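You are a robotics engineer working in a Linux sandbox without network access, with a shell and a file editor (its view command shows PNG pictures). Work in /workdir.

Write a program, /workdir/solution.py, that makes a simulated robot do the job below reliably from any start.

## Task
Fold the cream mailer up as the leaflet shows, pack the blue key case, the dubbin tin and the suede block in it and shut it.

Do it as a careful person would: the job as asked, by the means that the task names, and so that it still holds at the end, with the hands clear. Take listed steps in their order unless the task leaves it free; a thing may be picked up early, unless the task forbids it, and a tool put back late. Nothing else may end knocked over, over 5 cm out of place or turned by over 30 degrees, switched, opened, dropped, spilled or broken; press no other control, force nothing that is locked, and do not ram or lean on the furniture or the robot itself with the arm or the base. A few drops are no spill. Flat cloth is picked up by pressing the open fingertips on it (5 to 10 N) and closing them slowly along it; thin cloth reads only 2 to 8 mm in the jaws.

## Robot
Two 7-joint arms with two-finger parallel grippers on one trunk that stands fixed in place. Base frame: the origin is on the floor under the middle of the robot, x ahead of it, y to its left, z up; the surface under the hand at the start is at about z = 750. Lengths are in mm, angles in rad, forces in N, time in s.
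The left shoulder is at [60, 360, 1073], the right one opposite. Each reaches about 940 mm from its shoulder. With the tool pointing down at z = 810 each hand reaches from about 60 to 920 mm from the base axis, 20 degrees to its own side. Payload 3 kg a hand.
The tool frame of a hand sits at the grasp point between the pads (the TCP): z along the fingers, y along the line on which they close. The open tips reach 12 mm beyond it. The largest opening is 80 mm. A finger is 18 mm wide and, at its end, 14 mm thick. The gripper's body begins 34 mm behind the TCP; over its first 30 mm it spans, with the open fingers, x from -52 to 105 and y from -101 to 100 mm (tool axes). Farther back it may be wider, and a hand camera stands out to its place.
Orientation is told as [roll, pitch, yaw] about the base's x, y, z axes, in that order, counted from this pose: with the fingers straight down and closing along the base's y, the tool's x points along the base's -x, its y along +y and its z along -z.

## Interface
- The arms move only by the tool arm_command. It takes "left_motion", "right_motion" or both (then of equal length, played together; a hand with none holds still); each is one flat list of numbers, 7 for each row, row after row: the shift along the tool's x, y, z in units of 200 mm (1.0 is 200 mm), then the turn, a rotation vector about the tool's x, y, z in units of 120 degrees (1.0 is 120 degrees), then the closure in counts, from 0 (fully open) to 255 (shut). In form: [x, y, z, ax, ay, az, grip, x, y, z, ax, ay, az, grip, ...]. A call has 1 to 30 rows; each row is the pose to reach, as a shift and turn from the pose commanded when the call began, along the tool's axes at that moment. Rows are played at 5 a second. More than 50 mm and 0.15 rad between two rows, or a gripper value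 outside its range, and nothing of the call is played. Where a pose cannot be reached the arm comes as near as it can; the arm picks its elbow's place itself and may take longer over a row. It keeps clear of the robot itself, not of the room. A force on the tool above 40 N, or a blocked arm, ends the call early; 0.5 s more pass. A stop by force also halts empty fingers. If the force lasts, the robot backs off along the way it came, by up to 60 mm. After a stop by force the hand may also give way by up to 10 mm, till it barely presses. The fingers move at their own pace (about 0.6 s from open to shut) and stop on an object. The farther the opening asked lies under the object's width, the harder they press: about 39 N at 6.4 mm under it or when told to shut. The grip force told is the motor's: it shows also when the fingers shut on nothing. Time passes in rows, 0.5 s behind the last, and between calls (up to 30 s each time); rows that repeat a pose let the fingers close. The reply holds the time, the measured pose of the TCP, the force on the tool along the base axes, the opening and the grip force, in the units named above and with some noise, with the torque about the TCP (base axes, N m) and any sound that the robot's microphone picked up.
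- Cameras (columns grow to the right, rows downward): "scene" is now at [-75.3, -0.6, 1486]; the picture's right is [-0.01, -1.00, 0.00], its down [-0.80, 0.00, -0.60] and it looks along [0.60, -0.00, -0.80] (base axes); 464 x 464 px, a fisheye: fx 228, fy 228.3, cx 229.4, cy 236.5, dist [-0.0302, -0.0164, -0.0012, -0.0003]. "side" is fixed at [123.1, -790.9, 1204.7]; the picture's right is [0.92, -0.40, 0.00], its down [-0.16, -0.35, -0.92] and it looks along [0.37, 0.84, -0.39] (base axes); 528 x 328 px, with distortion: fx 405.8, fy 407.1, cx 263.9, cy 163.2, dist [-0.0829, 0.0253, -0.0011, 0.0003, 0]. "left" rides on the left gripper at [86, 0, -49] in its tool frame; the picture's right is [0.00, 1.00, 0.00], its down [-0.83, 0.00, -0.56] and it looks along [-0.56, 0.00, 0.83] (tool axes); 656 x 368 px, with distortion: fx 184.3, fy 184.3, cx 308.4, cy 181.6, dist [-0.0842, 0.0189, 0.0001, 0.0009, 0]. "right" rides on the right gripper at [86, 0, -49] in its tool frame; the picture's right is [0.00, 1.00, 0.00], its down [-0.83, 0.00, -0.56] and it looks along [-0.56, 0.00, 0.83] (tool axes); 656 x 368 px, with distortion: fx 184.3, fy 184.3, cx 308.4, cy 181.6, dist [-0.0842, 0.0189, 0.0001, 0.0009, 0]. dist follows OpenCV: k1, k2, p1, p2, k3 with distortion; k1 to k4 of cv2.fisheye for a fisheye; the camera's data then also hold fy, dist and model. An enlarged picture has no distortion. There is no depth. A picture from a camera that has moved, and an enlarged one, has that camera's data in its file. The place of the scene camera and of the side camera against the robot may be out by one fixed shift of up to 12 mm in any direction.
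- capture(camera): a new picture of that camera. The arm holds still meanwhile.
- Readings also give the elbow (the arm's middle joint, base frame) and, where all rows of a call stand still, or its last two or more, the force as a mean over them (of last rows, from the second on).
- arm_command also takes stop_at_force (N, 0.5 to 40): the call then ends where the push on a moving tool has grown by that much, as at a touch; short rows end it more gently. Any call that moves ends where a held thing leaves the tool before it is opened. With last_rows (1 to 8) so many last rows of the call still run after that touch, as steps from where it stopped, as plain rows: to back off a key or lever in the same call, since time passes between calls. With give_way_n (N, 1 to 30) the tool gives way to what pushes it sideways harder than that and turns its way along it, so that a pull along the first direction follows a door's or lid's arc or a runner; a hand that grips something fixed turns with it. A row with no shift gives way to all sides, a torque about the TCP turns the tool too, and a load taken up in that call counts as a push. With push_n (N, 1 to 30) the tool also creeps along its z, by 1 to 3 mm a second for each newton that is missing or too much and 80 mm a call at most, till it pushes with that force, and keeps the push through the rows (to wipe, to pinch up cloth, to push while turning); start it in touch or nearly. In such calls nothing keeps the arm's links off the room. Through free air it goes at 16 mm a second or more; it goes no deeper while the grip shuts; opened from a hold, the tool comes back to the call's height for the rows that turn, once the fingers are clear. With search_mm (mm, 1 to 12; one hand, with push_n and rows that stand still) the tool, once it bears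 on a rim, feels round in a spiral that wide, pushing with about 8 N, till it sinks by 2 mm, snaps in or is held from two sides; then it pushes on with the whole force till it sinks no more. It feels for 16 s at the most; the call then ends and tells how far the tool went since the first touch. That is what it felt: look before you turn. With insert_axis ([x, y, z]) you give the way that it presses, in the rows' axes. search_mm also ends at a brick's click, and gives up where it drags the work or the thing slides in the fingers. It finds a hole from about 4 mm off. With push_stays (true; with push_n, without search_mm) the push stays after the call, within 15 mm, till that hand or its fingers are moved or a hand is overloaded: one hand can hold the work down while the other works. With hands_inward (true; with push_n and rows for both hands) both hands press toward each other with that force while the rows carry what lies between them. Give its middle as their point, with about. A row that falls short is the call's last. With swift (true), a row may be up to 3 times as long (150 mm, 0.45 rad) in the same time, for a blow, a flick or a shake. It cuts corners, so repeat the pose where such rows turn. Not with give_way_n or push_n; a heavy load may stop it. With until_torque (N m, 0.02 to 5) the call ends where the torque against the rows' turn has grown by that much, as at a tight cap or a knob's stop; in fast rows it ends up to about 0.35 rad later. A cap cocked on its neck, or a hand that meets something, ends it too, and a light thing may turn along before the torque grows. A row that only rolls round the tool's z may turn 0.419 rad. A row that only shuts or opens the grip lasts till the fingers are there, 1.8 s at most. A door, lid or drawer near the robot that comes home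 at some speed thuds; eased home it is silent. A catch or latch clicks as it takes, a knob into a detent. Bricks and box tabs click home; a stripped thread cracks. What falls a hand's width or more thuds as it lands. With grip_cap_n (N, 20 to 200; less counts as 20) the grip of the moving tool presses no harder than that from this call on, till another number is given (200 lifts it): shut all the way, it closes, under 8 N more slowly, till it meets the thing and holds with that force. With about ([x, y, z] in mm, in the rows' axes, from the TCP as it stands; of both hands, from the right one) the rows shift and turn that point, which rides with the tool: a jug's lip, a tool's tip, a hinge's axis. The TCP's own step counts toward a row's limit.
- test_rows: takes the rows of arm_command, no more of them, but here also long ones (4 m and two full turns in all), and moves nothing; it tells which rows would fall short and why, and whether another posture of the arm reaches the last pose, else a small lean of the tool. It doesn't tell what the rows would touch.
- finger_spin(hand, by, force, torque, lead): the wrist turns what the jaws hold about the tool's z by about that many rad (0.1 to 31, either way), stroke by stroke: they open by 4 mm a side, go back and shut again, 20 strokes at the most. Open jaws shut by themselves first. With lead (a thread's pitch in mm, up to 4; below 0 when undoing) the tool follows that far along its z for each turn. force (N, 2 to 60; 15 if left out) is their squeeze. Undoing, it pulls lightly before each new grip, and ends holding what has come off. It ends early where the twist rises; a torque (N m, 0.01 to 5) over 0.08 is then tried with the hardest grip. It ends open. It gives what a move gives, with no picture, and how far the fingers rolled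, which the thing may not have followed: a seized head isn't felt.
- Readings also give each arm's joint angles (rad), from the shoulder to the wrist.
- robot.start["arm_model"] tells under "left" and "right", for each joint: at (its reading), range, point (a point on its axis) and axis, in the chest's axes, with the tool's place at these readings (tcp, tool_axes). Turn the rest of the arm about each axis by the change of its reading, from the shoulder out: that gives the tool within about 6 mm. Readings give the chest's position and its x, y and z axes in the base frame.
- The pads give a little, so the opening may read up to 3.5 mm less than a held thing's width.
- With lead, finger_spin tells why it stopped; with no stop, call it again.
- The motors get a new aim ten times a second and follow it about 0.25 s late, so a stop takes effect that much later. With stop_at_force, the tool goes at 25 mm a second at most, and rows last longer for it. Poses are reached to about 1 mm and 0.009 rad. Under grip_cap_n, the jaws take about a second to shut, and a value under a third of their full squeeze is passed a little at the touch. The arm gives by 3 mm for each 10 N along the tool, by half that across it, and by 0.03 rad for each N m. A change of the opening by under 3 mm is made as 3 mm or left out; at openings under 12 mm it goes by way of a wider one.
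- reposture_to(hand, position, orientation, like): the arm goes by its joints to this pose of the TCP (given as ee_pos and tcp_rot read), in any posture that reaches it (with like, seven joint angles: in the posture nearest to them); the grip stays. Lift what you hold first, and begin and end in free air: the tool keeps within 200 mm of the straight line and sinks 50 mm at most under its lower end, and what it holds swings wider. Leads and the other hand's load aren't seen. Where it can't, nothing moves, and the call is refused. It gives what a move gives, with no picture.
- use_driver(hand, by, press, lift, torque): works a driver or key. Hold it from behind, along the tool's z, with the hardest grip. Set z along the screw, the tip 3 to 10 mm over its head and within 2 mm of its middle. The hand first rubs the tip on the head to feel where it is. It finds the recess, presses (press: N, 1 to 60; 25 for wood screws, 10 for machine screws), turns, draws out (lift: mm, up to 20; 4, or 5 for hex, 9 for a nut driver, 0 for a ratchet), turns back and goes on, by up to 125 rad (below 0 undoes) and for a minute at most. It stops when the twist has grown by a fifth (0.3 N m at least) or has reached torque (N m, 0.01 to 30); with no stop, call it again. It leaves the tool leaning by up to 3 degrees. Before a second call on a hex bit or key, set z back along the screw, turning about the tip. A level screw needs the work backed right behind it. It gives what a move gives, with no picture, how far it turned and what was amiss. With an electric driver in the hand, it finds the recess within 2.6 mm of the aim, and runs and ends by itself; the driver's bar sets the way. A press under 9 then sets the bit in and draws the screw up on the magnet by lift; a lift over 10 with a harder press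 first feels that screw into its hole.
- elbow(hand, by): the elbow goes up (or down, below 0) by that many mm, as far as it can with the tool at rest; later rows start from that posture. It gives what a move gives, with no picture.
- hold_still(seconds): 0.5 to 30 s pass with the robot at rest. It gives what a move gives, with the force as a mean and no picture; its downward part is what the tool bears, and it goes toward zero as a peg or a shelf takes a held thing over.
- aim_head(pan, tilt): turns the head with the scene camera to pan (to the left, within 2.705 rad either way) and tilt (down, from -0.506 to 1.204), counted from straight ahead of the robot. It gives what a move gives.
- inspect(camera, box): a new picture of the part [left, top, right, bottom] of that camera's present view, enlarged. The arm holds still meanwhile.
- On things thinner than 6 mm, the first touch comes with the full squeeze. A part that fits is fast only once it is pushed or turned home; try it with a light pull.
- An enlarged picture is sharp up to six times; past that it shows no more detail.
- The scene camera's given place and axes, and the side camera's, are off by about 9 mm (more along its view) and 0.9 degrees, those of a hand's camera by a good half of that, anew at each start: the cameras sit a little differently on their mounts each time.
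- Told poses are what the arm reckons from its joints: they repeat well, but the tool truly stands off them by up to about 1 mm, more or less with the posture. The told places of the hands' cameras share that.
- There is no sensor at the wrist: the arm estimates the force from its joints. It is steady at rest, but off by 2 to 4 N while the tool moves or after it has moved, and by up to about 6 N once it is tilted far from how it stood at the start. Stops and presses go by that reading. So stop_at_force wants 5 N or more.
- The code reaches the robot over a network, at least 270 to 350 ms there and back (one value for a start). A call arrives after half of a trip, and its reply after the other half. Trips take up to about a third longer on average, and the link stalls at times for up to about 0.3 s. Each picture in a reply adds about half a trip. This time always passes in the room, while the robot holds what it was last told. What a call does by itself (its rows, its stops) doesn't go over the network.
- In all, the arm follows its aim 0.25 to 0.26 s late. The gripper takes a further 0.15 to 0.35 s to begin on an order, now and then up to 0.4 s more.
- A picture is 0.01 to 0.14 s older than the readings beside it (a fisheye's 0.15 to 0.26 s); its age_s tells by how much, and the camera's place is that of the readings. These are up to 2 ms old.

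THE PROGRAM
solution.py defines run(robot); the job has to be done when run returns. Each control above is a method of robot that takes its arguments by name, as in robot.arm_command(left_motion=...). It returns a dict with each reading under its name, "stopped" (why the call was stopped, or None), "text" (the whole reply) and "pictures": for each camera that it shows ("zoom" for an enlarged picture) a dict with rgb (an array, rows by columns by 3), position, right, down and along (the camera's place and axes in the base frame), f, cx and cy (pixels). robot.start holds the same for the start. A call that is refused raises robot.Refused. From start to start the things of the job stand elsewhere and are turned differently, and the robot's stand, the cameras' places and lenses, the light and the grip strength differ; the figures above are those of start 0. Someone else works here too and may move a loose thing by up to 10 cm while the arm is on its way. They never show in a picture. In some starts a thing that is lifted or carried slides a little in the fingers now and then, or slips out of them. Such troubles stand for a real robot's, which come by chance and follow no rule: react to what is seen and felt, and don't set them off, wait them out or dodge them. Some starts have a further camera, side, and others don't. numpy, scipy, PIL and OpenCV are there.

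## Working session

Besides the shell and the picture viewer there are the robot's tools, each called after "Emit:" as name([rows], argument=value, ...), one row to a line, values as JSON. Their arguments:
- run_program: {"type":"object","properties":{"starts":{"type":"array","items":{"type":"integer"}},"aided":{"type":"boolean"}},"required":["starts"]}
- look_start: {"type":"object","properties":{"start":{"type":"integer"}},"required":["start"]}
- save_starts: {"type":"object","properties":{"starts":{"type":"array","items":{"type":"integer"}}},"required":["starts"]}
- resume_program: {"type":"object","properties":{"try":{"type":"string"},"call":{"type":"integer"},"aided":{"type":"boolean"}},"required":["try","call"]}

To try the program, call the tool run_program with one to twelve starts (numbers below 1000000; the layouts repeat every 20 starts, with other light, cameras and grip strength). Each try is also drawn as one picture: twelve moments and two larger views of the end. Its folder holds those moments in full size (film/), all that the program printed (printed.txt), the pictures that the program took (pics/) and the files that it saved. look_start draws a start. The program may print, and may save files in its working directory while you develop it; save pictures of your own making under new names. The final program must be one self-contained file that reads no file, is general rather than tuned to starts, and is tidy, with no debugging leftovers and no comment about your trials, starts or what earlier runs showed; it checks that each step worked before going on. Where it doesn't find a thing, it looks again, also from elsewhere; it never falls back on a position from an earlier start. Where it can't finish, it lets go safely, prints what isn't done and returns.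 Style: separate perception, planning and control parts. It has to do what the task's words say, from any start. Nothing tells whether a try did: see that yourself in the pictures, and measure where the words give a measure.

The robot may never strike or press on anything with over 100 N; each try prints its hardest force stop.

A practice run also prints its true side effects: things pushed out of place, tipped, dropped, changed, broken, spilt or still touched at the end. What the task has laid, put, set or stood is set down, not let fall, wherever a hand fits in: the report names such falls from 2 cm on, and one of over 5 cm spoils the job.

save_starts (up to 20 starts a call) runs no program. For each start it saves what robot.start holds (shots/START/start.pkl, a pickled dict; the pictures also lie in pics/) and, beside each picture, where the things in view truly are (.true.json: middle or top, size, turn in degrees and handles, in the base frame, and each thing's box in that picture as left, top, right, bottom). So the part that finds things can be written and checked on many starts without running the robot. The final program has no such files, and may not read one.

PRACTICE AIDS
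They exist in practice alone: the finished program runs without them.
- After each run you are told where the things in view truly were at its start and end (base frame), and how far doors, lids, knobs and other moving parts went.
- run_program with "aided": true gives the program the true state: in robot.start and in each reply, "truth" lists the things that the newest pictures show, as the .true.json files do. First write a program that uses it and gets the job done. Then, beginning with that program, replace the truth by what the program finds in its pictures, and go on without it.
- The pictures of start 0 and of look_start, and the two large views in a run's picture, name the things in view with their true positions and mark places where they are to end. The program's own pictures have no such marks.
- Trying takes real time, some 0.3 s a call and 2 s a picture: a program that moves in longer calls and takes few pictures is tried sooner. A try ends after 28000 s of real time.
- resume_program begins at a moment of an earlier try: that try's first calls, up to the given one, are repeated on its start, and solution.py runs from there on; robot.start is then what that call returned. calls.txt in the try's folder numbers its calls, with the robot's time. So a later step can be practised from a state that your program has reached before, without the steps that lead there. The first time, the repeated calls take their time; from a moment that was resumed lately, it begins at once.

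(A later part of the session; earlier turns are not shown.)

```bash
cd /workdir; cat src/d_control.py
```

```text
# =================================================================================================
# Control
# =================================================================================================

MAX_ROWS = 30


class Failed(Exception):
    """A step did not work and could not be put right."""


class Blocked(Exception):
    """A motion ended early."""


class Overloaded(Blocked):
    """The robot stopped a motion because of the force on a hand."""


class OutOfReach(Blocked):
    """The arm could not follow a motion."""


class Arms:
    """Turns aims into rows for the robot and keeps its latest readings."""

    def __init__(self, robot):
        self.robot, self.reading = robot, robot.start
        self.told = {hand: self.at(hand) for hand in HANDS}
        self.leaflet = None
        self.models = {hand: Arm(robot.start['arm_model'][hand], robot.start['chest position'])
                       for hand in HANDS}
        self.postures = {hand: standby_postures(hand, self.models[hand], self.posture(hand))
                         for hand in HANDS}

    def posture(self, hand):
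        return self.reading[f'{hand}_joint angles']

    def at(self, hand):
        rotation = Rotation.from_euler('xyz', self.reading[f'{hand}_tcp_rot']).as_matrix()
        return Aim(np.array(self.reading[f'{hand}_ee_pos']), rotation @ tool(180),
                   self.reading[f'{hand}_grip_width'])

    def settle(self, hand):
        self.told[hand] = jaws(self.at(hand), self.told[hand].width)

    def rows(self, hand, steps):
        tcp, axes, _ = self.told[hand]
        return [float(number) for step in steps for number in (
            *((step.tcp - tcp) @ axes / 200),
            *(Rotation.from_matrix(axes.T @ step.axes).as_rotvec(degrees=True) / 120),
            np.clip(255 * (1 - step.width / 80), 0, 255))]

    def send(self, steps, options):
        """Make one call. Return the number of rows that were played, and why it ended early."""
        self.reading = self.robot.arm_command(
            **{f'{hand}_motion': self.rows(hand, own) for hand, own in steps.items()}, **options)
        self.told.update({hand: own[-1] for hand, own in steps.items()})
        stopped = self.reading['stopped']
        if stopped or 'out of reach' in self.reading['text']:
            for hand in steps:
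                self.settle(hand)
            if not stopped:
                raise OutOfReach('a pose was out of reach')
            self.press_again(*(hand for hand in HANDS if hand not in steps))
        row = re.search(r'row (\d+)', stopped or '')
        return int(row[1]) if row else MAX_ROWS, stopped

    def press_again(self, *hands):
        """A stop leaves both arms slack; a hand that was holding the work takes up its aim again."""
        for hand in hands:
            wanted = self.told[hand]
            self.settle(hand)
            if np.linalg.norm(wanted.tcp - self.told[hand].tcp) > 2:
                steps = between(self.told[hand], wanted, 3, 2)
                self.send({hand: steps[:MAX_ROWS - 1] + [wanted]}, {})

    def play(self, strokes, speed=200, carrying=False, jolts=0, **options):
        """Play a stroke on one hand or on both.

        Card that slips from the jaws does not end it, nor do up to `jolts` stops by force.
        """
        while any(strokes.values()):
            steps = {hand: through([self.told[hand], *aims], speed / 5, 8)
                     for hand, aims in strokes.items()}
            count = max(map(len, steps.values()))
            steps = {hand: own + own[-1:] * (count - len(own)) for hand, own in steps.items()}
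            done, stopped = self.send({hand: own[:MAX_ROWS] for hand, own in steps.items()}, options)
            if stopped and 'held thing' not in stopped:
                done, jolts = done - 1, jolts - 1
            if stopped and (carrying or jolts < 0):
                raise Overloaded(stopped) if 'force' in stopped else Blocked(stopped)
            strokes = {hand: own[done:] for hand, own in steps.items()}

    def travel(self, goals):
        """Move through free air."""
        self.play({hand: route(hand, self.told[hand], goal, self.leaflet)
                   for hand, goal in goals.items()})
        for hand in goals:
            self.settle(hand)

    def reposture(self, hand, posture):
        """Go to the standby joint by joint."""
        tcp, axes, _ = standby(hand)
        try:
            self.reading = self.robot.reposture_to(
                hand=hand, position=tcp.tolist(), like=posture.tolist(),
                orientation=Rotation.from_matrix(axes @ tool(180)).as_euler('xyz').tolist())
        except self.robot.Refused as refusal:
            raise OutOfReach(refusal) from refusal
        self.settle(hand)

    def stand_by(self, *hands):
        away = [hand for hand in hands
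                if len(between(self.told[hand], standby(hand), 5, 2)) > 1]
        try:
            self.travel({hand: standby(hand) for hand in away})
        except OutOfReach:
            for hand in away:
                self.reposture(hand, self.postures[hand][0])

    def reaches(self, hand, aims):
        """Ask the robot whether it would get through some aims from its present posture."""
        way = route(hand, self.told[hand], aims[0]) + through(aims, 39, 7.9)
        picks = np.linspace(0, len(way) - 1, min(len(way), MAX_ROWS)).round().astype(int)
        try:
            reply = self.robot.test_rows(**{f'{hand}_motion': self.rows(hand, [way[i] for i in picks])})
        except self.robot.Refused:
            return True
        return 'fall short' not in reply['text']

    def prepare(self, hand, aims, keep_off=()):
        """At the standby, take a posture that will do for all of some aims."""
        self.stand_by(hand)
        other_arm = self.models[OTHER[hand]].spine(np.array([self.posture(OTHER[hand])]))[0]
        ranked = ranked_postures(hand, self.models[hand],
                                 np.vstack([self.posture(hand), self.postures[hand]]), aims,
                                 np.array([*other_arm, *keep_off]))
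        for posture in ranked[:4] + ranked[:1]:
            if np.abs(posture - self.posture(hand)).max() > 0.02:
                self.reposture(hand, posture)
            if self.reaches(hand, aims):
                return

    def set_out(self, hand, aims):
        self.prepare(hand, aims)
        self.travel({hand: aims[0]})


class Hand:
    """One hand, playing strokes on the mailer."""

    def __init__(self, name, job):
        self.name, self.job, self.arms = name, job, job.arms
        self.flipped = False

    def own(self, target):
        target = flipped(target) if self.flipped else target
        return mirrored(target) if self.name == 'left' else target

    def in_world(self, stroke):
        return {self.name: [placed(self.job.mailer, self.own(target)) for target in stroke]}

    def play(self, stroke, speed=200, **options):
        self.arms.play(self.in_world(stroke), speed, **options)

    def travel(self, target):
        self.arms.travel({self.name: placed(self.job.mailer, self.own(target))})

    def prepare(self, *strokes):
        self.arms.prepare(self.name, self.in_world(sum(strokes, []))[self.name])

    def set_out(self, *strokes):
        """Go to where the first stroke begins, in a posture that will do for all of them."""
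        self.prepare(*strokes)
        self.travel(strokes[0][0])

    def press(self, steps, force, speed=200):
        """Go on step by step until the hand pushes down with this force."""
        for step in steps:
            if self.push > force:
                break
            try:
                self.play([step, step], speed)
            except Overloaded:
                break

    def back_off(self):
        """Let go and draw back, whatever the hand was doing."""
        here = self.arms.at(self.name)
        opened = jaws(here, min(80, here.width + 25))
        drawn = drawn_back(moved(opened, 6 * Z), 70)
        for stroke in ([moved(opened, 6 * Z)] * 3, [drawn, moved(drawn, 70 * Z)]):
            with suppress(Blocked):
                self.arms.play({self.name: stroke}, 120, grip_cap_n=200)
        self.arms.settle(self.name)

    @property
    def held(self):
        return self.own(unplaced(self.job.mailer, self.arms.told[self.name]))

    @property
    def measured(self):
        return self.own(unplaced(self.job.mailer, self.arms.at(self.name)))

    @property
    def width(self):
        return self.arms.at(self.name).width

    @property
    def height(self):
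        return tip_of(self.arms.at(self.name))[2] - TABLE_Z

    @property
    def push(self):
        return self.arms.reading[f'{self.name}_contact_force'][2]


class Eyes:
    """Takes the pictures and keeps the corrections of the cameras' mounts."""

    def __init__(self, robot, arms):
        self.robot, self.arms = robot, arms
        self.mounts = {camera: np.zeros(6) for camera in ('scene', *HANDS)}
        self.wholes = {hand: (View(hand, robot.start['pictures'][hand]), arms.at(hand))
                       for hand in HANDS}

    def view(self, camera, picture):
        return View(camera, picture, self.mounts[camera], [self.arms.at(hand) for hand in HANDS])

    def overview(self):
        self.robot.aim_head(pan=0.0, tilt=0.93)
        view = self.view('scene', self.robot.capture(camera='scene')['pictures']['scene'])
        self.wholes['scene'] = view, None
        return view

    def closeup(self, camera, points):
        """An enlarged picture of the part of a camera's view that holds some points."""
        whole, then = self.wholes[camera]
        if camera == 'scene':
            self.robot.aim_head(pan=0.0, tilt=0.93)
        else:
            now = self.arms.at(camera)
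            points = (points - now.tcp) @ now.axes @ then.axes.T + then.tcp
        pixels, size = whole.project(points), np.array([whole.width, whole.height])
        low = np.clip(pixels.min(0) - 8, 0, size - 60)
        high = np.clip(pixels.max(0) + 8, low + 60, size)
        reply = self.robot.inspect(camera=camera, box=[int(edge) for edge in (*low, *high)])
        return self.view(camera, reply['pictures']['zoom'])


class Job:
    """The steps of the task, each checked before the next begins."""

    def __init__(self, robot):
        self.arms = Arms(robot)
        self.eyes = Eyes(robot, self.arms)
        self.left, self.right = Hand('left', self), Hand('right', self)
        self.mailer = self.bench = self.near = self.far = None
        self.things, self.locked = {}, set()

    def steps(self):
        return [('look the table over', self.survey),
                ('clear the work place', self.clear_place),
                ('stand the front wall up', self.stand_front),
                ('stand the back wall up', self.stand_back),
                ('turn the ears in', self.turn_ears),
                ('roll the right wall over', self.roll_first_wall),
                ('roll the left wall over', self.roll_second_wall),
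                ('pack the things', self.pack),
                ('turn the left wing in', self.turn_left_wing),
                ('shut the lid', self.shut)]

    def let_go(self):
        for hand in (self.left, self.right):
            hand.back_off()

    # ----- looking -------------------------------------------------------------------------------

    def look(self, expected=None, cameras=('scene', *HANDS)):
        """Bring the mailer up to date; `expected` holds guesses for the folds just worked on."""
        guess = self.mailer.folded(expected or {})
        views = [self.eyes.closeup(camera, np.vstack(guess.outlines())) for camera in cameras]
        self.mailer = self.fit(guess, views, list(expected or {}))

    def fold(self, name):
        return self.mailer.folds[name]

    def until(self, done, action, hands, tries, trouble):
        """Repeat an action until it has worked, drawing the hands back whenever it is blocked."""
        for _ in range(tries):
            if done():
                return
            try:
                action()
            except Blocked:
                for hand in hands:
                    hand.back_off()
                self.look(self.mailer.folds)
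        if not done():
            raise Failed(trouble)

    def stand_by(self, *hands):
        self.arms.stand_by(*(hand.name for hand in hands))

    def survey(self):
        self.arms.stand_by(*HANDS)
        overview = self.eyes.overview()
        self.mailer, match = find_flat_blank(overview)
        if match < 0.4:
            raise Failed('the blank does not show')
        views = [self.eyes.closeup('scene', self.mailer.to_world(1.1 * FLAT_OUTLINE))]
        for azimuth in (180, 0):
            self.arms.travel({hand: over_blank(hand, self.mailer, azimuth) for hand in HANDS})
            views += [self.eyes.closeup(hand, self.mailer.to_world(1.1 * FLAT_OUTLINE))
                      for hand in HANDS]
        self.calibrate(views)
        self.arms.stand_by(*HANDS)
        overview.mount = self.eyes.mounts['scene']
        self.bench = find_bench(overview, self.mailer)
        self.arms.leaflet = self.bench.leaflet_points()
        self.near, self.far = work_places(self.bench)
        for name in THING_SIZE:
            self.things[name] = self.locate(name)

    # ----- moving the things ---------------------------------------------------------------------

    def hand_for(self, place):
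        return self.left if place.y > self.far.y else self.right

    def obstacles(self, name):
        others = [thing_points(other, thing) for other, thing in self.things.items() if other != name]
        return np.vstack([card_points(self.mailer), self.arms.leaflet, *others])

    def grasp_for(self, name, to_pack):
        thing = self.things[name]
        return choose_grasp(self.hand_for(thing).name, name, thing, self.obstacles(name), to_pack)

    def pick_up(self, name, hand, to_pack):
        """Look at a thing from just above it and take it between the jaws."""
        for _ in range(4):
            before = self.things[name]
            self.arms.travel({hand.name: drawn_back(self.grasp_for(name, to_pack).open, 100)})
            self.things[name] = self.locate(name, hand.name)
            if self.hand_for(self.things[name]) is not hand:
                raise Blocked(f'the {name} lies on the other side')
            if np.linalg.norm(self.things[name].origin - before.origin) < 20:
                break
        grasp = self.grasp_for(name, to_pack)
        self.arms.travel({hand.name: drawn_back(grasp.open, 60)})
        self.arms.play({hand.name: [drawn_back(grasp.open, 22)] * 2})
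        self.arms.play({hand.name: [grasp.open] + [jaws(grasp.open, 0)] * 4}, 50, grip_cap_n=200)
        if abs(hand.width - grasp.span + 1.5) > 5:
            raise Blocked(f'the jaws missed the {name}')
        return grasp

    def park(self, name, swept):
        def place_for(grasp):
            others = [thing for other, thing in self.things.items() if other != name]
< truncated lines 362-395 >
...  def work_alone(self, hand):
        self.arms.stand_by(OTHER[hand.name])

    def front_hand(self, goal_yaw):
        name, turned = front_grip(self.mailer, goal_yaw)
        hand = getattr(self, name)
        self.work_alone(hand)
        hand.flipped = turned
        return hand

    def pry(self, hand, flap):
        """Lift the edge of a flap that lies flat, far enough to get a finger under it."""
        def lever():
            pry = Pry(flap, self.fold(flap))
            hand.set_out([pry.look()], pry.straddle(), pry.lever(pry.straddle()[-1]))
            self.look(cameras=('scene', hand.name))
            pry = Pry(flap, self.fold(flap))
            hand.play(pry.straddle(), grip_cap_n=200)
            for _ in range(4):
                rock, missing = pry.levelling(hand.measured), 23 - hand.push
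                if not rock and abs(missing) < 2.5:
                    break
                hand.play([moved(pry.rocked(hand.held, rock), -missing / 2.6 * Z)] * 2)
            hand.play(pry.lever(jaws(hand.held, hand.width)), grip_cap_n=20)
            hand.play(pry.leave(jaws(hand.held, hand.width)), jolts=1, grip_cap_n=200)
            self.arms.settle(hand.name)
            self.look({flap: self.fold(flap) + 12}, ('scene', hand.name))

        self.until(lambda: self.fold(flap) >= 20, lever, [hand], 10, f'the {flap} flap stays flat')

    def pinch(self, hand, stroke):
        hand.play(stroke, jolts=1, grip_cap_n=200)
        if not 0.8 < hand.width < 6:
            raise Blocked('the jaws missed the front wall')

    def slide(self, goal):
        """Draw the blank to a place by its standing front wall."""
        def there():
            return (np.hypot(self.mailer.x - goal.x, self.mailer.y - goal.y) < 12
                    and abs(wrap(self.mailer.yaw - goal.yaw)) < 5)

        def draw():
            leg = split_path(slide_path(self.mailer, goal, self.bench))[0]
            hand = self.front_hand(leg[-1].yaw)
            grip = hand.own(pinch_front(90, 35, 0, 30)[-1])
            self.arms.set_out(hand.name, [placed(self.mailer, hand.own(Pry('front').look())),
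                                          *(placed(pose, grip) for pose in leg)])
            self.look(cameras=('scene', hand.name))
            self.pinch(hand, pinch_front(self.fold('front'), 35, 0, 30))
            grip = hand.own(hand.held)
            self.arms.play({hand.name: [placed(pose, moved(grip, 1.5 * Z))
                                        for pose in finely([self.mailer, *leg[1:]])]
                            + [placed(leg[-1], grip)]})
            self.mailer = Mailer(leg[-1].x, leg[-1].y, leg[-1].yaw, self.mailer.folds)
            hand.play(unpinch(hand.held, 64))
            self.arms.settle(hand.name)
            self.look({'front': self.fold('front') + 2}, ('scene', hand.name))

        self.until(there, draw, [self.left, self.right], 4, 'the blank did not slide into place')
        self.left.flipped = self.right.flipped = False

    def hold_flat(self, hand):
        stroke = hand.in_world(press_flat())[hand.name]
        self.arms.prepare(hand.name, stroke, over_floor(self.mailer))
        hand.travel(press_flat()[0])
        hand.play(press_flat())
        hand.play([moved(hand.held, np.clip((hand.push - 17) / 2.6, -4, 3) * Z)] * 2)

    def leave_flat(self, hand):
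        hand.play(lift_off(hand.held))
        self.stand_by(hand)

    def stand_front(self):
        hand = self.front_hand(self.mailer.yaw)

        def hook():
            self.pry(hand, 'front')
            hand.set_out([Pry('front').look()], hook_front(20), bend_front(hook_front(20)[-1]))
            hand.play(hook_front(self.fold('front')), grip_cap_n=20)
            hand.play(bend_front(hand.held))
            hand.travel(Pry('front').look())
            self.look({'front': 60}, ('scene', hand.name))

        self.until(lambda: self.fold('front') > 45, hook, [hand], 3, 'the front wall does not stand')
        self.slide(self.near)
        self.stand_by(self.left, self.right)
        self.look()

        def crease():
            way_in, push, steps, away = crease_front(self.fold('front'))
            self.right.set_out(way_in, push, steps, away)
            self.right.play(push, 80)
            self.right.press(steps, 12, 15)
            self.right.play(away, 100)
            self.stand_by(self.right)
            self.look({'front': 75}, ('scene', 'right'))

        self.hold_flat(self.left)
        self.until(lambda: self.fold('front') > 68, crease, [self.right], 2,
                   'the front wall springs back')

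    def stand_back(self):
        def swing():
            self.pry(self.right, 'tuck')
            hook, push, steps, away = raise_back(self.fold('tuck'))
            self.right.set_out([Pry('tuck').look()], hook, push, steps, away)
            self.right.play(hook)
            self.right.play(push, 120)
            self.right.press(steps, 24, 12)
            self.right.play(away, 120)
            self.stand_by(self.right)
            self.look({'back': 75, 'lid': 0, 'tuck': 21}, ('scene', 'right'))

        self.until(lambda: self.fold('back') > 55, swing, [self.right], 3,
                   'the back wall does not stand')
        self.leave_flat(self.left)
        self.slide(self.far)

    def turn_ears(self):
        self.stand_by(self.left, self.right)
        self.look()
        for worker, holder in ((self.right, self.left), (self.left, self.right)):
            self.hold_flat(holder)
            for wall in ('back', 'front'):
                ear = f'{worker.name} {wall} ear'

                def sweep():
                    way_in, turning, away = (fold_back_ear(self.fold('back')) if wall == 'back'
                                             else fold_front_ear())
                    worker.set_out(way_in, turning, away)
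                    worker.play(way_in[1:])
                    worker.play(turning, 100)
                    worker.play(away)
                    self.stand_by(worker)
                    self.look({ear: 80, wall: 72}, ('scene', worker.name))

                self.until(lambda: self.fold(ear) > 65, sweep, [worker], 3, f'the {ear} springs back')
            self.leave_flat(holder)

    # ----- the side walls ------------------------------------------------------------------------

    def hold_front(self, hand):
        stroke = pinch_front(self.fold('front'), 60, -30, 36)
        hand.set_out(stroke, tip_blank(stroke[-1], [12]))
        self.pinch(hand, stroke[1:])

    def leave_front(self, hand):
        hand.play(unpinch(hand.held, 56))
        self.stand_by(hand)

    def raise_flat_wall(self, worker, holder):
        """Tip the blank so that the worker gets under the side wall, and stand that up."""
        self.hold_front(holder)
        level = holder.held
        worker.set_out([ramp((235, 0, 110)), ramp((212, 0, 64))], raise_wall(), *roll_wall())
        self.arms.play({**holder.in_world(tip_blank(level, (4, 8, 12))),
                        **worker.in_world([ramp((235, 0, 66))])})
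        worker.play([ramp((212, 0, 64))])
        self.arms.play({**holder.in_world(tip_blank(level, (9, 6, 3, 0))),
                        **worker.in_world([ramp((x, 0, 64)) for x in (210, 208, 205, 201)])})
        worker.play(raise_wall(), 120)

    def rolled(self, side):
        return (abs(self.fold(f'{side} outer') - 90) < 10
                and abs(self.fold(f'{side} top') + self.fold(f'{side} inner') - 180) < 20)

    def lock(self, hand):
        """Lean on the rolled wall and shut the jaws, which sweeps its tabs into their slots."""
        for depth in (15.5, 13.5, 17, 15.5):
            hand.play([astride_wall(z, 15) for z in (26, 26, 26, 23, 21, 19, 17.5, depth)]
                      + [astride_wall(depth, 3)] * 5, jolts=1, grip_cap_n=200)
            if not 7 < hand.width < 11:
                return
            hand.play([astride_wall(z, 3) for z in (13, 11, 10, 10, 14, 17)]
                      + [astride_wall(17, 15)] * 3, jolts=1)
            self.arms.settle(hand.name)
            hand.play([astride_wall(z, 15) for z in (17, 15, 13, 11, 9, 9)], jolts=1)
            hand.press([astride_wall(z, 15) for z in (7, 5.5)], 26)
            if hand.height < 18.5:
                self.locked.add(hand.name)
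                return

    def roll_and_lock(self, hand):
        """Take a side wall from wherever it is to where its tabs are home."""
        if self.rolled(hand.name):
            hand.set_out(clear_wall()[::-1])
            hand.play(clear_wall()[::-1])
        else:
            over, down, sweep = roll_wall()
            hand.set_out([beside_wall()], raise_wall_again(45), over, down, sweep)
            hand.play(raise_wall_again(self.fold(f'{hand.name} outer')), 120)
            hand.play(over, 120, jolts=1)
            hand.play(down + sweep, jolts=3, grip_cap_n=200)
        self.lock(hand)
        hand.play([astride_wall(20, hand.held.width)] + clear_wall())
        self.stand_by(hand)

    def look_at_wall(self, side):
        self.look({f'{side} {part}': 90 for part in ('outer', 'top', 'inner', 'front ear', 'back ear')}
                  | {'front': 88, 'back': 88})

    def lift_wall(self, worker, holder):
        side = worker.name

        def lift():
            self.raise_flat_wall(worker, holder)
            worker.play(lower_wall(), 150)
            self.leave_front(holder)
            self.stand_by(worker)
            self.look({f'{side} outer': 43, f'{side} top': 1, f'{side} inner': 1,
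                       'front': max(80, self.fold('front'))})

        self.until(lambda: self.fold(f'{side} outer') > 25, lift, [worker, holder], 4,
                   f'the {side} wall stays flat')

    def roll_first_wall(self):
        def roll():
            way_in, squeeze = square_walls()
            self.left.set_out(to_level(), way_in, squeeze, leave_walls())
            self.left.play(to_level() + way_in)
            idle = self.left.push
            self.left.play(squeeze)
            self.left.press([moved(squeeze[-1], -depth * Z) for depth in (1, 2, 3)], idle + 9)
            self.roll_and_lock(self.right)
            self.left.play(leave_walls())
            self.stand_by(self.left)
            self.look_at_wall('right')

        self.look()
        self.lift_wall(self.right, self.left)
        self.until(lambda: 'right' in self.locked and self.rolled('right'), roll,
                   [self.right, self.left], 3, 'the right wall does not lock')

    def roll_second_wall(self):
        def roll():
            self.hold_front(self.right)
            self.roll_and_lock(self.left)
            self.leave_front(self.right)
            self.look_at_wall('left')

        self.lift_wall(self.left, self.right)
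        self.until(lambda: 'left' in self.locked and self.rolled('left'), roll,
                   [self.left, self.right], 3, 'the left wall does not lock')

    # ----- packing and shutting ------------------------------------------------------------------

    def in_box(self, name):
        x, y, _ = self.mailer.to_local(self.things[name].origin)
        return abs(x) < 80 and abs(y) < 50

    def put_in(self, name):
        hand = self.hand_for(self.things[name])
        gate = placed(self.mailer, gateway(SIDE[hand.name]))
        way = [placed(self.mailer, target) for target in into_box(*BERTHS[name])]
        grasp = self.grasp_for(name, to_pack=True).open
        self.arms.set_out(hand.name, [jaws(moved(gate, 40 * Z), 80), *route(hand.name, gate, grasp),
                                      *route(hand.name, grasp, gate), *way])
        grasp = jaws(self.pick_up(name, hand, to_pack=True).open, 0)
        lifted = moved(grasp, 40 * Z)
        across = route(hand.name, lifted, gate, self.arms.leaflet)
        self.arms.play({hand.name: [moved(grasp, 8 * Z), lifted, *across, *way, way[-1]]},
                       carrying=True)
        out = [jaws(target, hand.width + 6) for target in way[-1:] * 3 + way[-3::-1]]
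        self.arms.play({hand.name: out + [jaws(moved(gate, 40 * Z), 80)]}, 150)
        self.things[name] = Frame(*tip_of(way[-1])[:2], self.mailer.yaw + 90)
        self.stand_by(hand)
        self.look()
        self.things[name] = self.locate(name)

    def pack(self):
        for name in BERTHS:
            self.until(lambda: self.in_box(name), lambda: self.put_in(name), [self.left, self.right],
                       6, f'the {name} is not in the box')

    def clamp_wing(self, hand):
        """Fold a wing flat against the lid and keep both between the jaws."""
        way_in, folding = fold_wing(max(0, self.fold(f'{hand.name} wing') - 3))
        hand.set_out(beside_wing(), way_in, folding, leave_wing(folding[-1]), lean_on_wall(),
                     beside_wing()[::-1])
        hand.play(beside_wing() + way_in)
        hand.play(folding, 80)

    def turn_left_wing(self):
        def turn_wing():
            self.hold_front(self.right)
            self.clamp_wing(self.left)
            self.left.play([self.left.held] * 4)
            self.left.play(leave_wing(self.left.held) + beside_wing()[:1], 120)
            self.stand_by(self.left)
            self.leave_front(self.right)
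            self.look({'left wing': 95})

        self.until(lambda: self.fold('left wing') > 89, turn_wing, [self.left, self.right], 3,
                   'the left wing springs back')

    def shut(self):
        left, right = self.left, self.right
        self.hold_front(left)
        self.clamp_wing(right)
        self.leave_front(left)
        self.look({'right wing': 172}, ('scene', 'left'))
        way_in, folding = fold_tuck(self.fold('tuck'))
        lowering, pressing = lower_lid()
        left.set_out(over_tuck(), way_in, folding, lowering, pressing)
        left.play(over_tuck() + way_in)
        left.play(folding, 80)
        left.play(lowering[:1] * 3)
        right.play(leave_wing(right.held), 120)
        right.play(lean_on_wall()[:1])
        self.look({'right wing': 103, 'tuck': 110}, ('scene', 'right'))
        idle = right.push
        right.play(lean_on_wall())
        right.press([moved(right.held, -depth * Z) for depth in (1.5, 3, 4.5, 6)], idle + 12)
        left.play(lowering, 80)
        left.play(pressing, 60)
        left.play(lift_off(left.held))
        self.stand_by(left)
        right.play(lean_on_wall()[1::-1] + beside_wing()[:1])
        self.stand_by(right)
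        self.look({'lid': 90, 'tuck': 90, 'left wing': 90, 'right wing': 90})
        if self.fold('lid') < 85:
            raise Failed('the lid stands open')


def run(robot):
    job = Job(robot)
    steps = job.steps()
    for number, (_, step) in enumerate(steps):
        try:
            step()
        except (Failed, Blocked, robot.Refused) as trouble:
            job.let_go()
            print(f'Stopped: {trouble}. Not done: {", ".join(name for name, _ in steps[number:])}.')
            return
    print('The mailer is folded, packed and shut.')
```

```bash
cd /workdir; cat dev/aid.py; cat build.py; cat /tmp/ed.py; cat /tmp/pr.py; cat dev/calls.py
```

```text
# ---------------------------------------------------------------- development aid
import pickle, sys, time, base64, traceback
TRUE_NAMES={'back wall':'back','front wall':'front','lid':'lid','tuck flap':'tuck'}
SHORT={'back':'B','front':'F','lid':'L','tuck':'T'}
for _s in HANDS:
    for _a,_b,_c in (('inner wall','inner','I'),('outer wall','outer','O'),('wall top','top','T'),('lid wing','wing','W'),('back ear','back ear','b'),('front ear','front ear','f')):
        TRUE_NAMES[f'{_s} {_a}']=f'{_s} {_b}'; SHORT[f'{_s} {_b}']=_s[0]+_c
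LOG=open('log.txt','w'); CALLS=open('calls.pkl','wb')
def log(*a): print(*a,file=LOG,flush=True)
def fm(a,d=0): return '('+' '.join('%.*f'%(d,x) for x in a)+')'
class Spy:
    def __init__(s,robot):
        s.r=robot; s.start=robot.start; s.Refused=robot.Refused; s.n=CALL0; s.true={}; s.fresh={}; s.job=None; s.t=0; s.note(robot.start)
    def note(s,r):
        s.t=r.get('time_s',s.t)
        s.fresh={}
        for t in r.get('truth',[]) or []:
            n=t['name'].replace('cream mailer','').strip(); s.fresh[TRUE_NAMES.get(n,n)]=t
        s.true.update(s.fresh)
    def __getattr__(s,name):
        def call(**kw):
            if name in('arm_command','reposture_to'): before=(dict(s.job.arms.told),{h:np.array(s.job.arms.posture(h)) for h in HANDS})
            r=getattr(s.r,name)(**kw); s.n+=1; s.note(r)
            if name in('arm_command','reposture_to'): pickle.dump((s.n,name,kw,{h:tuple(a) for h,a in before[0].items()},before[1],{k:v for k,v in r.items() if k not in('pictures','truth')}),CALLS); CALLS.flush()
            if name=='test_rows' and 'short' in r['text']: log('#%d test'%s.n,r['text'][:170])
            if name=='reposture_to': log('#%d %.0fs reposture'%(s.n,s.t),kw['hand'],fm(np.degrees(before[1][kw['hand']])),fm(np.degrees(kw['like'])),fm(np.degrees(r[kw['hand']+'_joint angles'])),r['stopped'] or '')
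            if name=='arm_command':
                f=sys._getframe(1); tags=[]
                while f:
                    if f.f_code.co_name not in ('play','travel','call','set_out','prepare','pinch','<lambda>','until','run','_run','press','send') and f.f_globals is globals(): tags.append('%s:%d'%(f.f_code.co_name,f.f_lineno))
                    f=f.f_back
                m=s.job.mailer or Frame(0,0,0); o=''
                for h in HANDS:
                    if h+'_motion' in kw or abs(r[h+'_contact_force'][2])>8:
                        R=Rotation.from_euler('xyz',r[h+'_tcp_rot']).as_matrix()@tool(180)
                        o+=' %s%s%s w%.1f'%(h[0].upper(),fm(m.to_local(np.array(r[h+'_ee_pos'])+12*R[:,2]),1),fm(np.array(r[h+'_contact_force'])@m.axes),r[h+'_grip_width'])
                        q=np.array(r[h+'_joint angles']); g=s.job.arms.models[h].ranges; mg=np.degrees(np.minimum(q-g[0],g[1]-q))
                        if mg.min()<10: o+=' j%d:%d'%(mg.argmin()+1,mg.min())
                tm=s.fresh.get('')
                if tm: o+=' | %s y%.0f t%s'%(fm(m.to_local(tm['centre'])),wrap(tm['yaw']-m.yaw),tm['tilt'])
                o+=' '+' '.join('%s=%d'%(SHORT[n],s.fresh[n]['now']) for n in SHORT if n in s.fresh and abs(s.fresh[n]['now'])>.9)
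                ex=[l[:150] for l in r['text'].split('\n') if any(k in l for k in ('heard','sound','leant','out of reach'))]
                log('#%d %.0fs %s%s'%(s.n,s.t,tags[0] if tags else '',o),*ex,('!! '+r['stopped'][:90]) if r['stopped'] else '')
            return r
        return call
    def mailer(s,old):
        m=s.true['']; PV={'back':(0,56.5),'front':(0,-56.5),'left outer':(-93.2,0),'right outer':(93.2,0)}
        ok=[n for n in PV if n in s.true and s.stamp(n)]
        A=np.array([(0,0)]+[PV[n] for n in ok],float); B=np.array([m['centre'][:2]]+[s.true[n]['pivot'][:2] for n in ok],float); a=A-A.mean(0); b=B-B.mean(0); y=m['yaw']
        if len(A)>3: y+=np.clip(wrap(np.degrees(np.arctan2((a[:,0]*b[:,1]-a[:,1]*b[:,0]).sum(),(a*b).sum()))-y),-.5,.5)*.6
        o=B.mean(0)-turn(Z,y)[:2,:2]@A.mean(0)
        return Mailer(o[0],o[1],y,{n:(float(s.true[n]['now']) if n in s.true else old.folds[n]) for n in PANELS})
    def stamp(s,n): return n in s.now
def dump(tag,**k):
    pickle.dump(k,open('%03d_%s.pkl'%(SPY.n,tag),'wb'))
def pack_views(views):
    return [(v.camera,{k:(cv2.imencode('.png',x)[1] if k=='rgb' else x) for k,x in v.picture.items()},[tuple(h) for h in v.hands]) for v in views]
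_view=Eyes.view
def view(self,camera,picture):
    SPY.now=getattr(SPY,'now',set())|set(SPY.fresh); return _view(self,camera,picture)
Eyes.view=view
def plain(m): return (m.x,m.y,m.yaw,dict(m.folds))
def show_fit(tag,est,true):
    log('   %s at %s'%(tag,fm((est.x,est.y,est.yaw),1)),*(['err',fm((*true.to_local(est.origin)[:2],wrap(est.yaw-true.yaw)),1)] if true else []),' '.join('%s=%d'%(SHORT[n],est.folds[n])+('[%+d]'%(est.folds[n]-true.folds[n]) if true and n in SPY.now and abs(est.folds[n]-true.folds[n])>2.5 else '') for n in SHORT if abs(est.folds[n])>1.5 or true and abs(true.folds[n])>2.5))
_fit,_calibrate,_locate,_look=(getattr(Job,n,None) for n in ('fit','calibrate','locate','look'))
def look(self,*a,**k):
    SPY.now=set(); _look(self,*a,**k)
def fit(self,guess,views,loose):
    true=SPY.mailer(guess) if '' in SPY.true else None
    t=time.process_time(); est=true if CHEAT else _fit(self,guess,views,loose)
    if SAVE: dump('look',guess=plain(guess),loose=loose,views=pack_views(views),true=true and plain(true),fresh=SPY.now,raw=SPY.true,mounts=self.eyes.mounts,est=plain(est))
    show_fit('look %.1fs'%(time.process_time()-t),est,None if CHEAT else true); return est
def calibrate(self,views):
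    true=SPY.mailer(self.mailer) if '' in SPY.true else None
    if SAVE: dump('calib',guess=plain(self.mailer),views=pack_views(views),true=true and plain(true),raw=SPY.true,overview=pack_views([self.eyes.wholes['scene'][0]]))
    if CHEAT: self.mailer=true
    else: _calibrate(self,views)
    show_fit('calib',self.mailer,None if CHEAT else true)
def locate(self,name,camera='scene'):
    if not CHEAT:
        f=_locate(self,name,camera); t=SPY.true.get(name)
        log('   %s by %s at %s'%(name,camera,fm((f.x,f.y,f.yaw))),*(['err',fm((f.x-t['centre'][0],f.y-t['centre'][1],(f.yaw-t['yaw']+90)%180-90),1),'z',t['centre'][2]-750,'tilt',t['tilt']] if t else [])); return f
    t=SPY.true[name]; c=np.array(t['centre'],float)
    v=self.eyes.closeup(camera,c+[(x,y,0) for x in (-130,130) for y in (-130,130)])
    t=SPY.true[name]
    if SAVE: dump('thing',name=name,views=pack_views([v]),raw=SPY.true,mailer=plain(self.mailer))
    log('   %s at %s z%d tilt %s'%(name,fm((*t['centre'][:2],t['yaw'])),t['centre'][2]-750,t['tilt']),'' if name in SPY.fresh else 'STALE')
    return Frame(*t['centre'][:2],t['yaw'])
Job.look,Job.fit,Job.calibrate,Job.locate=look,fit,calibrate,locate
def state(job):
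    return dict(mailer=plain(job.mailer),locked=job.locked,bench=(job.bench.front,job.bench.right,job.bench.left,job.bench.foot),things={n:(t.x,t.y,t.yaw) for n,t in job.things.items()},
        told={h:tuple(a) for h,a in job.arms.told.items()},mounts=job.eyes.mounts,true=SPY.true,reading={k:v for k,v in job.arms.reading.items() if k not in('pictures','truth')},
        wholes={c:({k:(x.shape if k=='rgb' else x) for k,x in v.picture.items()},a and tuple(a)) for c,(v,a) in job.eyes.wholes.items()})
def run(robot):
    global SPY
    SPY=Spy(robot); SPY.now=set()
    if STATE:
        st=pickle.loads(base64.b64decode(STATE)); pics={c:{**p,'rgb':np.zeros(p['rgb'],np.uint8)} for c,(p,a) in st['wholes'].items()}
        SPY.start={**st['reading'],'pictures':pics}
    job=SPY.job=Job(SPY)
    if STATE:
        job.mailer=Mailer(*st['mailer']);job.locked=st.get("locked",set()); job.bench=Bench(*st['bench']); job.near,job.far=work_places(job.bench); job.arms.leaflet=job.bench.leaflet_points(); job.things={n:Frame(*t) for n,t in st['things'].items()}
        job.arms.told={h:Aim(*a) for h,a in st['told'].items()}; job.eyes.mounts=st['mounts']; SPY.true={**st['true'],**SPY.true}
        job.eyes.wholes={c:(View(c,pics[c]),a and Aim(*a)) for c,(p,a) in st['wholes'].items()}
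    t0=time.time()
    for i,(name,step) in list(enumerate(job.steps()))[FIRST:LAST]:
        log('== STEP %d %s (call %d)'%(i,name,SPY.n))
        if i: pickle.dump((SPY.n,state(job)),open('state%d.pkl'%i,'wb'))
        try: step()
        except (Failed,Blocked,robot.Refused) as e:
            log('FAILED',repr(e)); print('FAILED step',i,str(e)[:100],'call',SPY.n); job.let_go(); return
        except Exception:
            log(traceback.format_exc()); print(traceback.format_exc()[-600:]); return
        if i==0: log('   bench',fm((job.bench.front,job.bench.right,job.bench.left,*job.bench.foot.ravel())),'near',fm((job.near.x,job.near.y)),'far %.0f'%job.far.x)
    pickle.dump((SPY.n,state(job)),open('state%d.pkl'%(i+1),'wb'))
    print('OK %.0f s, real %.0f s'%(SPY.t,time.time()-t0))
# usage: build.py final | dev [cheat] [nosave] [from=RUN:STEP] [last=N] [extra=file]
import sys,glob,pickle,base64
a=sys.argv[1:]; o=dict(x.split('=') for x in a if '=' in x)
s=''.join(open(f).read() for f in sorted(glob.glob('/workdir/src/*.py')))
if a[0]=='dev':
    call,st,first=0,'',0
    if 'from' in o:
        r,first=o['from'].split(':'); d=glob.glob('/workdir/runs/%s'%(r if '_' in r else r+'_*'))[0]
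        call,st=pickle.load(open(glob.glob(d+'/**/state%s.pkl'%first,recursive=True)[0],'rb')); st=base64.b64encode(pickle.dumps(st)).decode(); print('resume',d.split('/')[-1],'call',call)
    s+='\nCHEAT,SAVE,CALL0,FIRST,LAST,STATE=%r,%r,%d,%d,%s,%r\n'%('cheat' in a,'nosave' not in a,call,int(first),o.get('last'),st)+open('/workdir/dev/aid.py').read()
    if 'extra' in o: s+=open(o['extra']).read()
compile(s,'solution.py','exec'); open('/workdir/solution.py','w').write(s); print(len(s.split('\n')),'lines')
def sub(f,a,b,n=1):
    s=open(f).read(); assert s.count(a)>=1,(f,a)
    if n==1: assert s.count(a)==1,(f,a,s.count(a))
    open(f,'w').write(s.replace(a,b))
def cut(f,a,b,new):
    s=open(f).read(); i=s.index(a); j=s.index(b,i) if b else len(s); open(f,'w').write(s[:i]+new+s[j:])
G,V,P,C=('/workdir/src/'+n for n in('a_geometry.py','b_perception.py','c_planning.py','d_control.py'))
import re,glob,pickle,sys
exec(open('/workdir/dev/calls.py').read())
for d in sorted(glob.glob('/workdir/runs/048_*')):
    L=open(d+'/log.txt').read().split('\n'); C={c[0]:c for c in calls(d)}
    for i,l in enumerate(L):
        if 'lever:1509' in l:
            n=int(l[1:].split()[0]); c=C[n]; h='left' if 'left_motion' in c[2] else 'right'; p=C[n-1][5]
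            told=c[3][h]; dz=np.array(p[h+'_ee_pos'])-told[0]
            R=Rotation.from_euler('xyz',p[h+'_tcp_rot']).as_matrix()@tool(180)
            res=re.findall(r' ([FT])=(\d+)',L[i+1]); mx=re.findall(r' ([FT])=(\d+)',l)
            print(d[-2:],n,h[0],'defl',np.round(dz@R,1),'F',np.round(np.array(p[h+'_contact_force'])@R),'tq',np.round(np.array(p[h+'_wrist_torque'])@R,2),'w %.1f g %.1f'%(p[h+'_grip_width'],p[h+'_finger_force']),'end g %.1f'%c[5][h+'_finger_force'],'!' if '!!' in l else '',mx[-1:] and mx[-1][0]+mx[-1][1],res[-1:] and res[-1][1])
import pickle,glob,sys,re
exec(''.join(open(f).read() for f in ('/workdir/src/a_geometry.py','/workdir/src/c_planning.py')))
np.set_printoptions(precision=0,suppress=True,linewidth=200)
ST=pickle.load(open('/workdir/shots/17/start.pkl','rb')); A={h:Arm(ST['arm_model'][h],ST['chest position']) for h in HANDS}
def calls(d):
    f=open(d+'/calls.pkl','rb')
    while True:
        try: yield pickle.load(f)
        except EOFError: return
def aims(kw,told,h):
    p,R,_=told[h]; return [Aim(p+R@r[:3]*200,R@Rotation.from_rotvec(r[3:6]*120,degrees=True).as_matrix(),80*(1-r[6]/255)) for r in np.reshape(kw[h+'_motion'],(-1,7))]
import cv2
def skel(h,q):
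    a=A[h]; R=np.eye(3); t=np.zeros(3); P=[]
    for i in range(7):
        p=R@a.points[i]+t; R=R@cv2.Rodrigues(a.axes[i]*(q[i]-a.zero[i]))[0]; t=p-R@a.points[i]; P.append(p)
    T=R@a.tool_axes; tcp=R@a.tcp+t
    return np.array(P),tcp,T
def pts(h,q):
    P,tcp,T=skel(h,q); u=np.linspace(0,1,9)[:,None]
    return dict(up=P[0]+u*(P[2]-P[0]),elb=P[3][None],fore=P[3]+u*(P[4]-P[3]),wr=P[4]+u*(tcp+T@(0,0,-207)-P[4]),fl=tcp+(np.array([0,0,-207])+u*(0,0,100))@T.T,palm=tcp+(np.array([0,-70,-67])+u*(0,140,0))@T.T,cam=tcp+np.array([[80,0,-60]])@T.T)
```

```bash
cd /workdir; sed -n 358,398p src/d_control.py; grep -n "lever" runs/049_start29/log.txt | head -40 | cut -c1-200
```

```text
    def park(self, name, swept):
        def place_for(grasp):
            others = [thing for other, thing in self.things.items() if other != name]
            return parking_aim(hand.name, name, grasp, swept, self.far, self.bench, others)

        hand = self.hand_for(self.things[name])
        self.work_alone(hand)
        grasp = self.grasp_for(name, to_pack=False)
        self.arms.prepare(hand.name, route(hand.name, grasp.open, place_for(grasp)))
        grasp = self.pick_up(name, hand, to_pack=False)
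        held, goal = jaws(grasp.open, 0), place_for(grasp)
        across = route(hand.name, moved(held, 32 * Z), moved(goal, 32 * Z), self.arms.leaflet)
        self.arms.play({hand.name: [moved(held, 8 * Z), moved(held, 32 * Z), *across,
                                    moved(goal, 8 * Z), goal]}, carrying=True)
        self.things[name] = Frame(*tip_of(goal)[:2], 0.0)
        opened = jaws(goal, grasp.open.width)
        self.arms.play({hand.name: [opened] * 3 + [drawn_back(opened, 100)]})
        self.arms.settle(hand.name)
        self.things[name] = self.locate(name, hand.name)

    def clear_place(self):
        """Move the things that lie where the blank or the hands will go, or are hard to take."""
        poses = slide_path(self.mailer, self.near, self.bench) + [self.mailer, self.far]
        swept = np.vstack([card_points(Mailer(pose.x, pose.y, pose.yaw))[::3] for pose in poses])

        def out_of_the_way(name):
            xy = self.things[name].origin[None, :2]
            return (parking_room(name, xy, swept, self.far, self.bench, [])[0] > 0
                    and self.grasp_for(name, to_pack=True).merit > 5)

        for name in THING_SIZE:
            self.until(lambda: out_of_the_way(name), lambda: self.park(name, swept),
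                       [self.hand_for(self.things[name])], 4, f'the {name} is in the way')

    # ----- the front and back walls --------------------------------------------------------------

    def work_alone(self, hand):
        self.arms.stand_by(OTHER[hand.name])

    def front_hand(self, goal_yaw):
33:#42 81s lever:1517 L(-14.1 -65.2 149.1)(-0 2 1) w79.6 | (-1 0 1) y-0 t0  
35:#46 88s lever:1520 L(34.1 -82.5 2.3)(5 1 19) w65.6 | (-0 2 1) y-0 t0  
36:#47 89s lever:1525 L(34.3 -82.7 1.7)(7 1 24) w65.6 | (-0 2 1) y-0 t0  
37:#48 91s lever:1526 L(33.5 -81.2 2.5)(-1 2 2) w61.9 | (-1 6 2) y-0 t0  !! stopped in row 5 (left hand): the force on the tool passed its limit at 40 N (the readings
42:#57 104s lever:1517 L(-13.9 -66.5 148.7)(-2 1 2) w79.9 | (1 -0 2) y-0 t0  
44:#61 111s lever:1520 L(33.9 -82.0 2.6)(6 0 17) w64.9 | (-0 3 1) y-0 t0  
45:#62 112s lever:1525 L(33.4 -81.8 1.5)(7 2 24) w64.9 | (-0 3 1) y-0 t0  
46:#63 114s lever:1525 L(33.4 -82.0 1.7)(7 3 24) w65.6 | (-0 3 1) y-0 t0  
47:#64 117s lever:1526 L(31.9 -68.0 22.0)(1 3 6) w62.2 | (-2 11 1) y1 t0  !! stopped in row 12 (left hand): the force on the tool passed its limit at 40 N (the reading
53:#74 136s lever:1517 L(-16.8 -66.0 151.0)(-1 1 0) w79.9 | (0 -0 2) y0 t0  
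55:#78 143s lever:1520 L(34.5 -83.0 2.2)(4 -0 20) w64.9 | (-0 2 1) y0 t0  
56:#79 144s lever:1525 L(34.0 -82.9 1.6)(6 1 24) w64.9 | (-0 2 1) y0 t0  
57:#80 146s lever:1525 L(34.0 -82.9 1.9)(5 0 24) w64.9 | (-0 2 1) y0 t0  
58:#81 147s lever:1525 L(33.9 -82.9 1.8)(5 0 23) w64.9 | (-0 2 1) y0 t0  
59:#82 148s lever:1525 L(33.8 -82.9 1.5)(5 0 23) w64.9 | (-0 2 1) y0 t0  
60:#83 150s lever:1526 L(32.7 -81.1 2.2)(-1 2 1) w61.5 | (-0 6 1) y0 t0  !! stopped in row 5 (left hand): the force on the tool passed its limit at 40 N (the readings
65:#92 163s lever:1517 L(-14.4 -66.8 149.3)(-1 1 2) w79.6 | (0 0 2) y-0 t0  
67:#96 170s lever:1520 L(34.2 -82.4 2.3)(4 2 20) w65.6 | (-1 2 1) y-0 t0  
68:#97 171s lever:1525 L(34.0 -82.4 1.8)(5 1 21) w65.6 | (-1 2 1) y-0 t0  
69:#98 173s lever:1526 L(33.6 -81.6 2.2)(-0 1 -0) w74.5 | (-1 10 2) y1 t0 rf=1 !! stopped in row 5 (left hand): the force on the tool passed its limit at 40 N (the readings
74:#107 186s lever:1517 L(-13.8 -65.7 149.2)(-0 1 1) w79.9 | (-0 -0 2) y-0 t0 rf=1 
76:#111 193s lever:1520 L(33.7 -82.2 2.1)(5 0 19) w64.9 | (0 3 1) y1 t0 rf=1 
77:#112 194s lever:1525 L(33.7 -82.2 1.6)(7 -0 23) w64.9 | (0 3 1) y1 t0 rf=1 
78:#113 196s lever:1526 L(32.8 -79.5 2.5)(-0 2 1) w64.6 | (2 7 2) y1 t0 rf=1 !! stopped in row 5 (left hand): the force on the tool passed its limit at 40 N (the readings
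83:#122 209s lever:1517 L(-16.6 -65.9 149.9)(-1 1 1) w79.9 | (0 0 2) y0 t0 rf=1 
85:#126 216s lever:1520 L(35.3 -81.4 2.3)(4 -1 18) w64.9 | (-1 3 1) y0 t0 rf=1 
86:#127 217s lever:1525 L(35.0 -81.7 1.6)(8 -0 24) w64.9 | (-1 3 1) y0 t0 rf=1 
87:#128 218s lever:1525 L(34.9 -81.7 1.9)(4 1 20) w64.9 | (-1 3 1) y0 t0 rf=1 
88:#129 220s lever:1525 L(34.9 -81.6 1.9)(4 0 22) w64.9 | (-1 3 1) y0 t0 rf=1 
89:#130 221s lever:1525 L(34.7 -81.7 1.6)(5 1 25) w64.9 | (-1 3 1) y0 t0 rf=1 
90:#131 224s lever:1526 L(34.2 -67.1 22.0)(-1 -9 26) w56.8 | (-2 9 1) y0 t0 rf=1 
91:#132 226s lever:1527 L(33.8 -66.8 24.7)(-2 0 8) w60.5 | (-2 11 1) y0 t0 rf=1 !! stopped in row 2 (left hand): the force on the tool passed its limit at 40 N (the readings
92:#133 228s lever:1527 L(-13.9 -66.3 148.3)(-1 1 -0) w77.9 | (-1 16 1) y1 t0 rf=1 
96:#140 239s lever:1517 L(-12.8 -65.3 148.7)(-0 1 2) w77.9 | (0 0 1) y0 t0 rf=1 
98:#144 246s lever:1520 L(33.8 -83.5 2.6)(5 -1 20) w64.6 | (-0 1 1) y0 t0 rf=1 
99:#145 248s lever:1525 L(34.0 -83.3 1.8)(8 -0 24) w64.9 | (-0 1 1) y0 t0 rf=1 
100:#146 249s lever:1526 L(31.7 -81.2 2.3)(-0 2 -0) w61.9 | (-1 5 2) y0 t0 rf=1 !! stopped in row 5 (left hand): the force on the tool passed its limit at 40 N (the readings
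105:#155 262s lever:1517 L(-16.1 -66.2 149.4)(-1 2 1) w79.9 | (-0 -0 2) y0 t0 rf=1 
107:#159 269s lever:1520 L(34.7 -83.4 2.5)(5 -0 17) w64.6 | (-1 2 1) y0 t0 rf=1 
108:#160 270s lever:1525 L(34.5 -83.0 1.7)(7 -1 22) w64.3 | (-1 2 1) y0 t0 rf=1 
```

```bash
cd /workdir; diff src_bak3/c_planning.py src/c_planning.py | head -90; diff src_bak3/d_control.py src/d_control.py | grep -n -A12 -B3 -i "lever" | head -60; ls start0/pics pics | head -60
```

```text
177d176
<             np.abs(x - work.x + 5) - radius - 62,
185a185
>     edge = bench.left if hand == 'left' else bench.right
187c187
<                    for y in np.arange(bench.right, bench.left, 10)])
---
>                    for y in np.linspace(work.y, edge, 45)])
229a230
>     Meanwhile the hand shoves the card along: the table's friction holds the edge against the pad.
277,283c278,287
<         for tilt in (2, 5, 8, 12, 16, 20, 24, 28, 32):
<             if tilt > self.slant:
<                 nearer = span(self.slant) - span(tilt)
<                 step = self.rocked(held, tilt - self.slant)
<                 inward = nearer / 2 + 3 * np.radians(tilt - self.slant) + 0.6
<                 stroke.append(Aim(step.tcp - self.out * inward * Y - min(tilt / 12, 1.5) * Z, step.axes,
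<                                   held.width - self.SQUEEZE - 3.05 * int(nearer / 3.05 + 0.4)))
---
>         for tilt in (0, 0, 0, 2, 5, 8, 12, 16, 20, 24, 28, 32):
>             if tilt and tilt <= self.slant:
>                 continue
>             tilt = max(tilt, self.slant)
>             nearer = span(self.slant) - span(tilt)
>             step = self.rocked(held, tilt - self.slant)
>             shove = np.interp(len(stroke), (0, 2, 11), (1.5, 4, 10)) if self.flat else 0.6
>             inward = nearer / 2 + 3 * np.radians(tilt - self.slant) + shove
>             stroke.append(Aim(step.tcp - self.out * inward * Y - min(tilt / 12, 1.5) * Z, step.axes,
>                               held.width - self.SQUEEZE - 3.05 * int(nearer / 3.05 + 0.4)))
288c292
<             aim((self.x, self.crease + self.out * (self.length - 30), 45), tool(0), 78), self.look()]
---
>             aim((self.x, self.crease + self.out * (self.length - 36), 45), tool(0), 78), self.look()]
337c341
<         return aim(front_spot(-35, 52, fold) + above * Z, tool(0, 0, np.clip(97 - fold, 0, 33)),
---
>         return aim(front_spot(35, 52, fold) + above * Z, tool(0, 0, np.clip(97 - fold, 0, 33)),
343c347
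<             [at(130), at(110), at(97)] + [aim((-35, -62, z), tool(0), 30) for z in (60, 110)])
---
>             [at(130), at(110), at(97)] + [aim((35, -62, z), tool(0), 30) for z in (60, 110)])
478a483,486
> def clear_wall():
>     return [astride_wall(20, 50)] * 3 + [astride_wall(30, 50), at_wall((100, -10, 110), 0, 50)]
> 
> 
566c574,581
<                                   ((130, -15, 0), 42))] + [jaws(beside_wing()[0], 42)]
---
>                                   ((130, -15, 0), 42))]
> 
> 
> def lean_on_wall():
>     """Hold the box down by the top of its side wall, clear of the lid."""
>     return [aim((x, -8, z), tool(180, 83), 64, camera_side=-9)
>             for x, z in ((150, 90), (96, 72), (90.5, 68), (90.5, 68), (90.5, 64), (90.5, 62),
>                          (90.5, 60), (90.5, 60))]
575c590
<                      angle, 135, 25, 25)
---
>                      angle, 112, 25, 25)
591c606
<     return ([lid_and_tuck(lid, 112, lid - 25) for lid in (5, 10, 15, 20, 25, 30, 38, 46, 54, 60, 66, 72)],
---
>     return ([lid_and_tuck(lid, 112, lid - 25) for lid in (*range(0, 31, 5), 38, 46, 54, 60, 66, 72)],
20-415,417c418
21-<             held = jaws(hand.held, hand.width)
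22-<             hand.play([jaws(moved(held, -0.05 * row * Z), held.width - Pry.SQUEEZE)
23:<                        for row in (1, 2, 3)] + pry.lever(held), grip_cap_n=20)
24----
25:>             hand.play(pry.lever(jaws(hand.held, hand.width)), grip_cap_n=20)
26-556,569c557,569
27-<     def roll_and_lock(self, hand):
28-<         over, down, sweep = roll_wall()
29-<         hand.play(over, 120, jolts=1)
30-<         hand.play(down + sweep, jolts=3, grip_cap_n=200)
31-<         for _ in range(3):
32-<             hand.play([astride_wall(z, 15) for z in (26, 26, 26, 23, 21, 20)] + [astride_wall(20, 3)] * 5,
33-<                       jolts=1)
34-<             if hand.width < 10.5:
35-<                 hand.play([astride_wall(z, 3) for z in (18, 16, 14, 12, 10, 10)], jolts=1)
36-<                 hand.press([astride_wall(z, 3) for z in (8, 6)], 28)
37-<                 if hand.height < 19.3:
pics:
a.png
all_scene.png
b.png
leaf.png
sheet.png
t.png

start0/pics:
000_left.json
000_left.png
000_right.json
000_right.png
000_scene.json
000_scene.png
000_side.json
000_side.png
```

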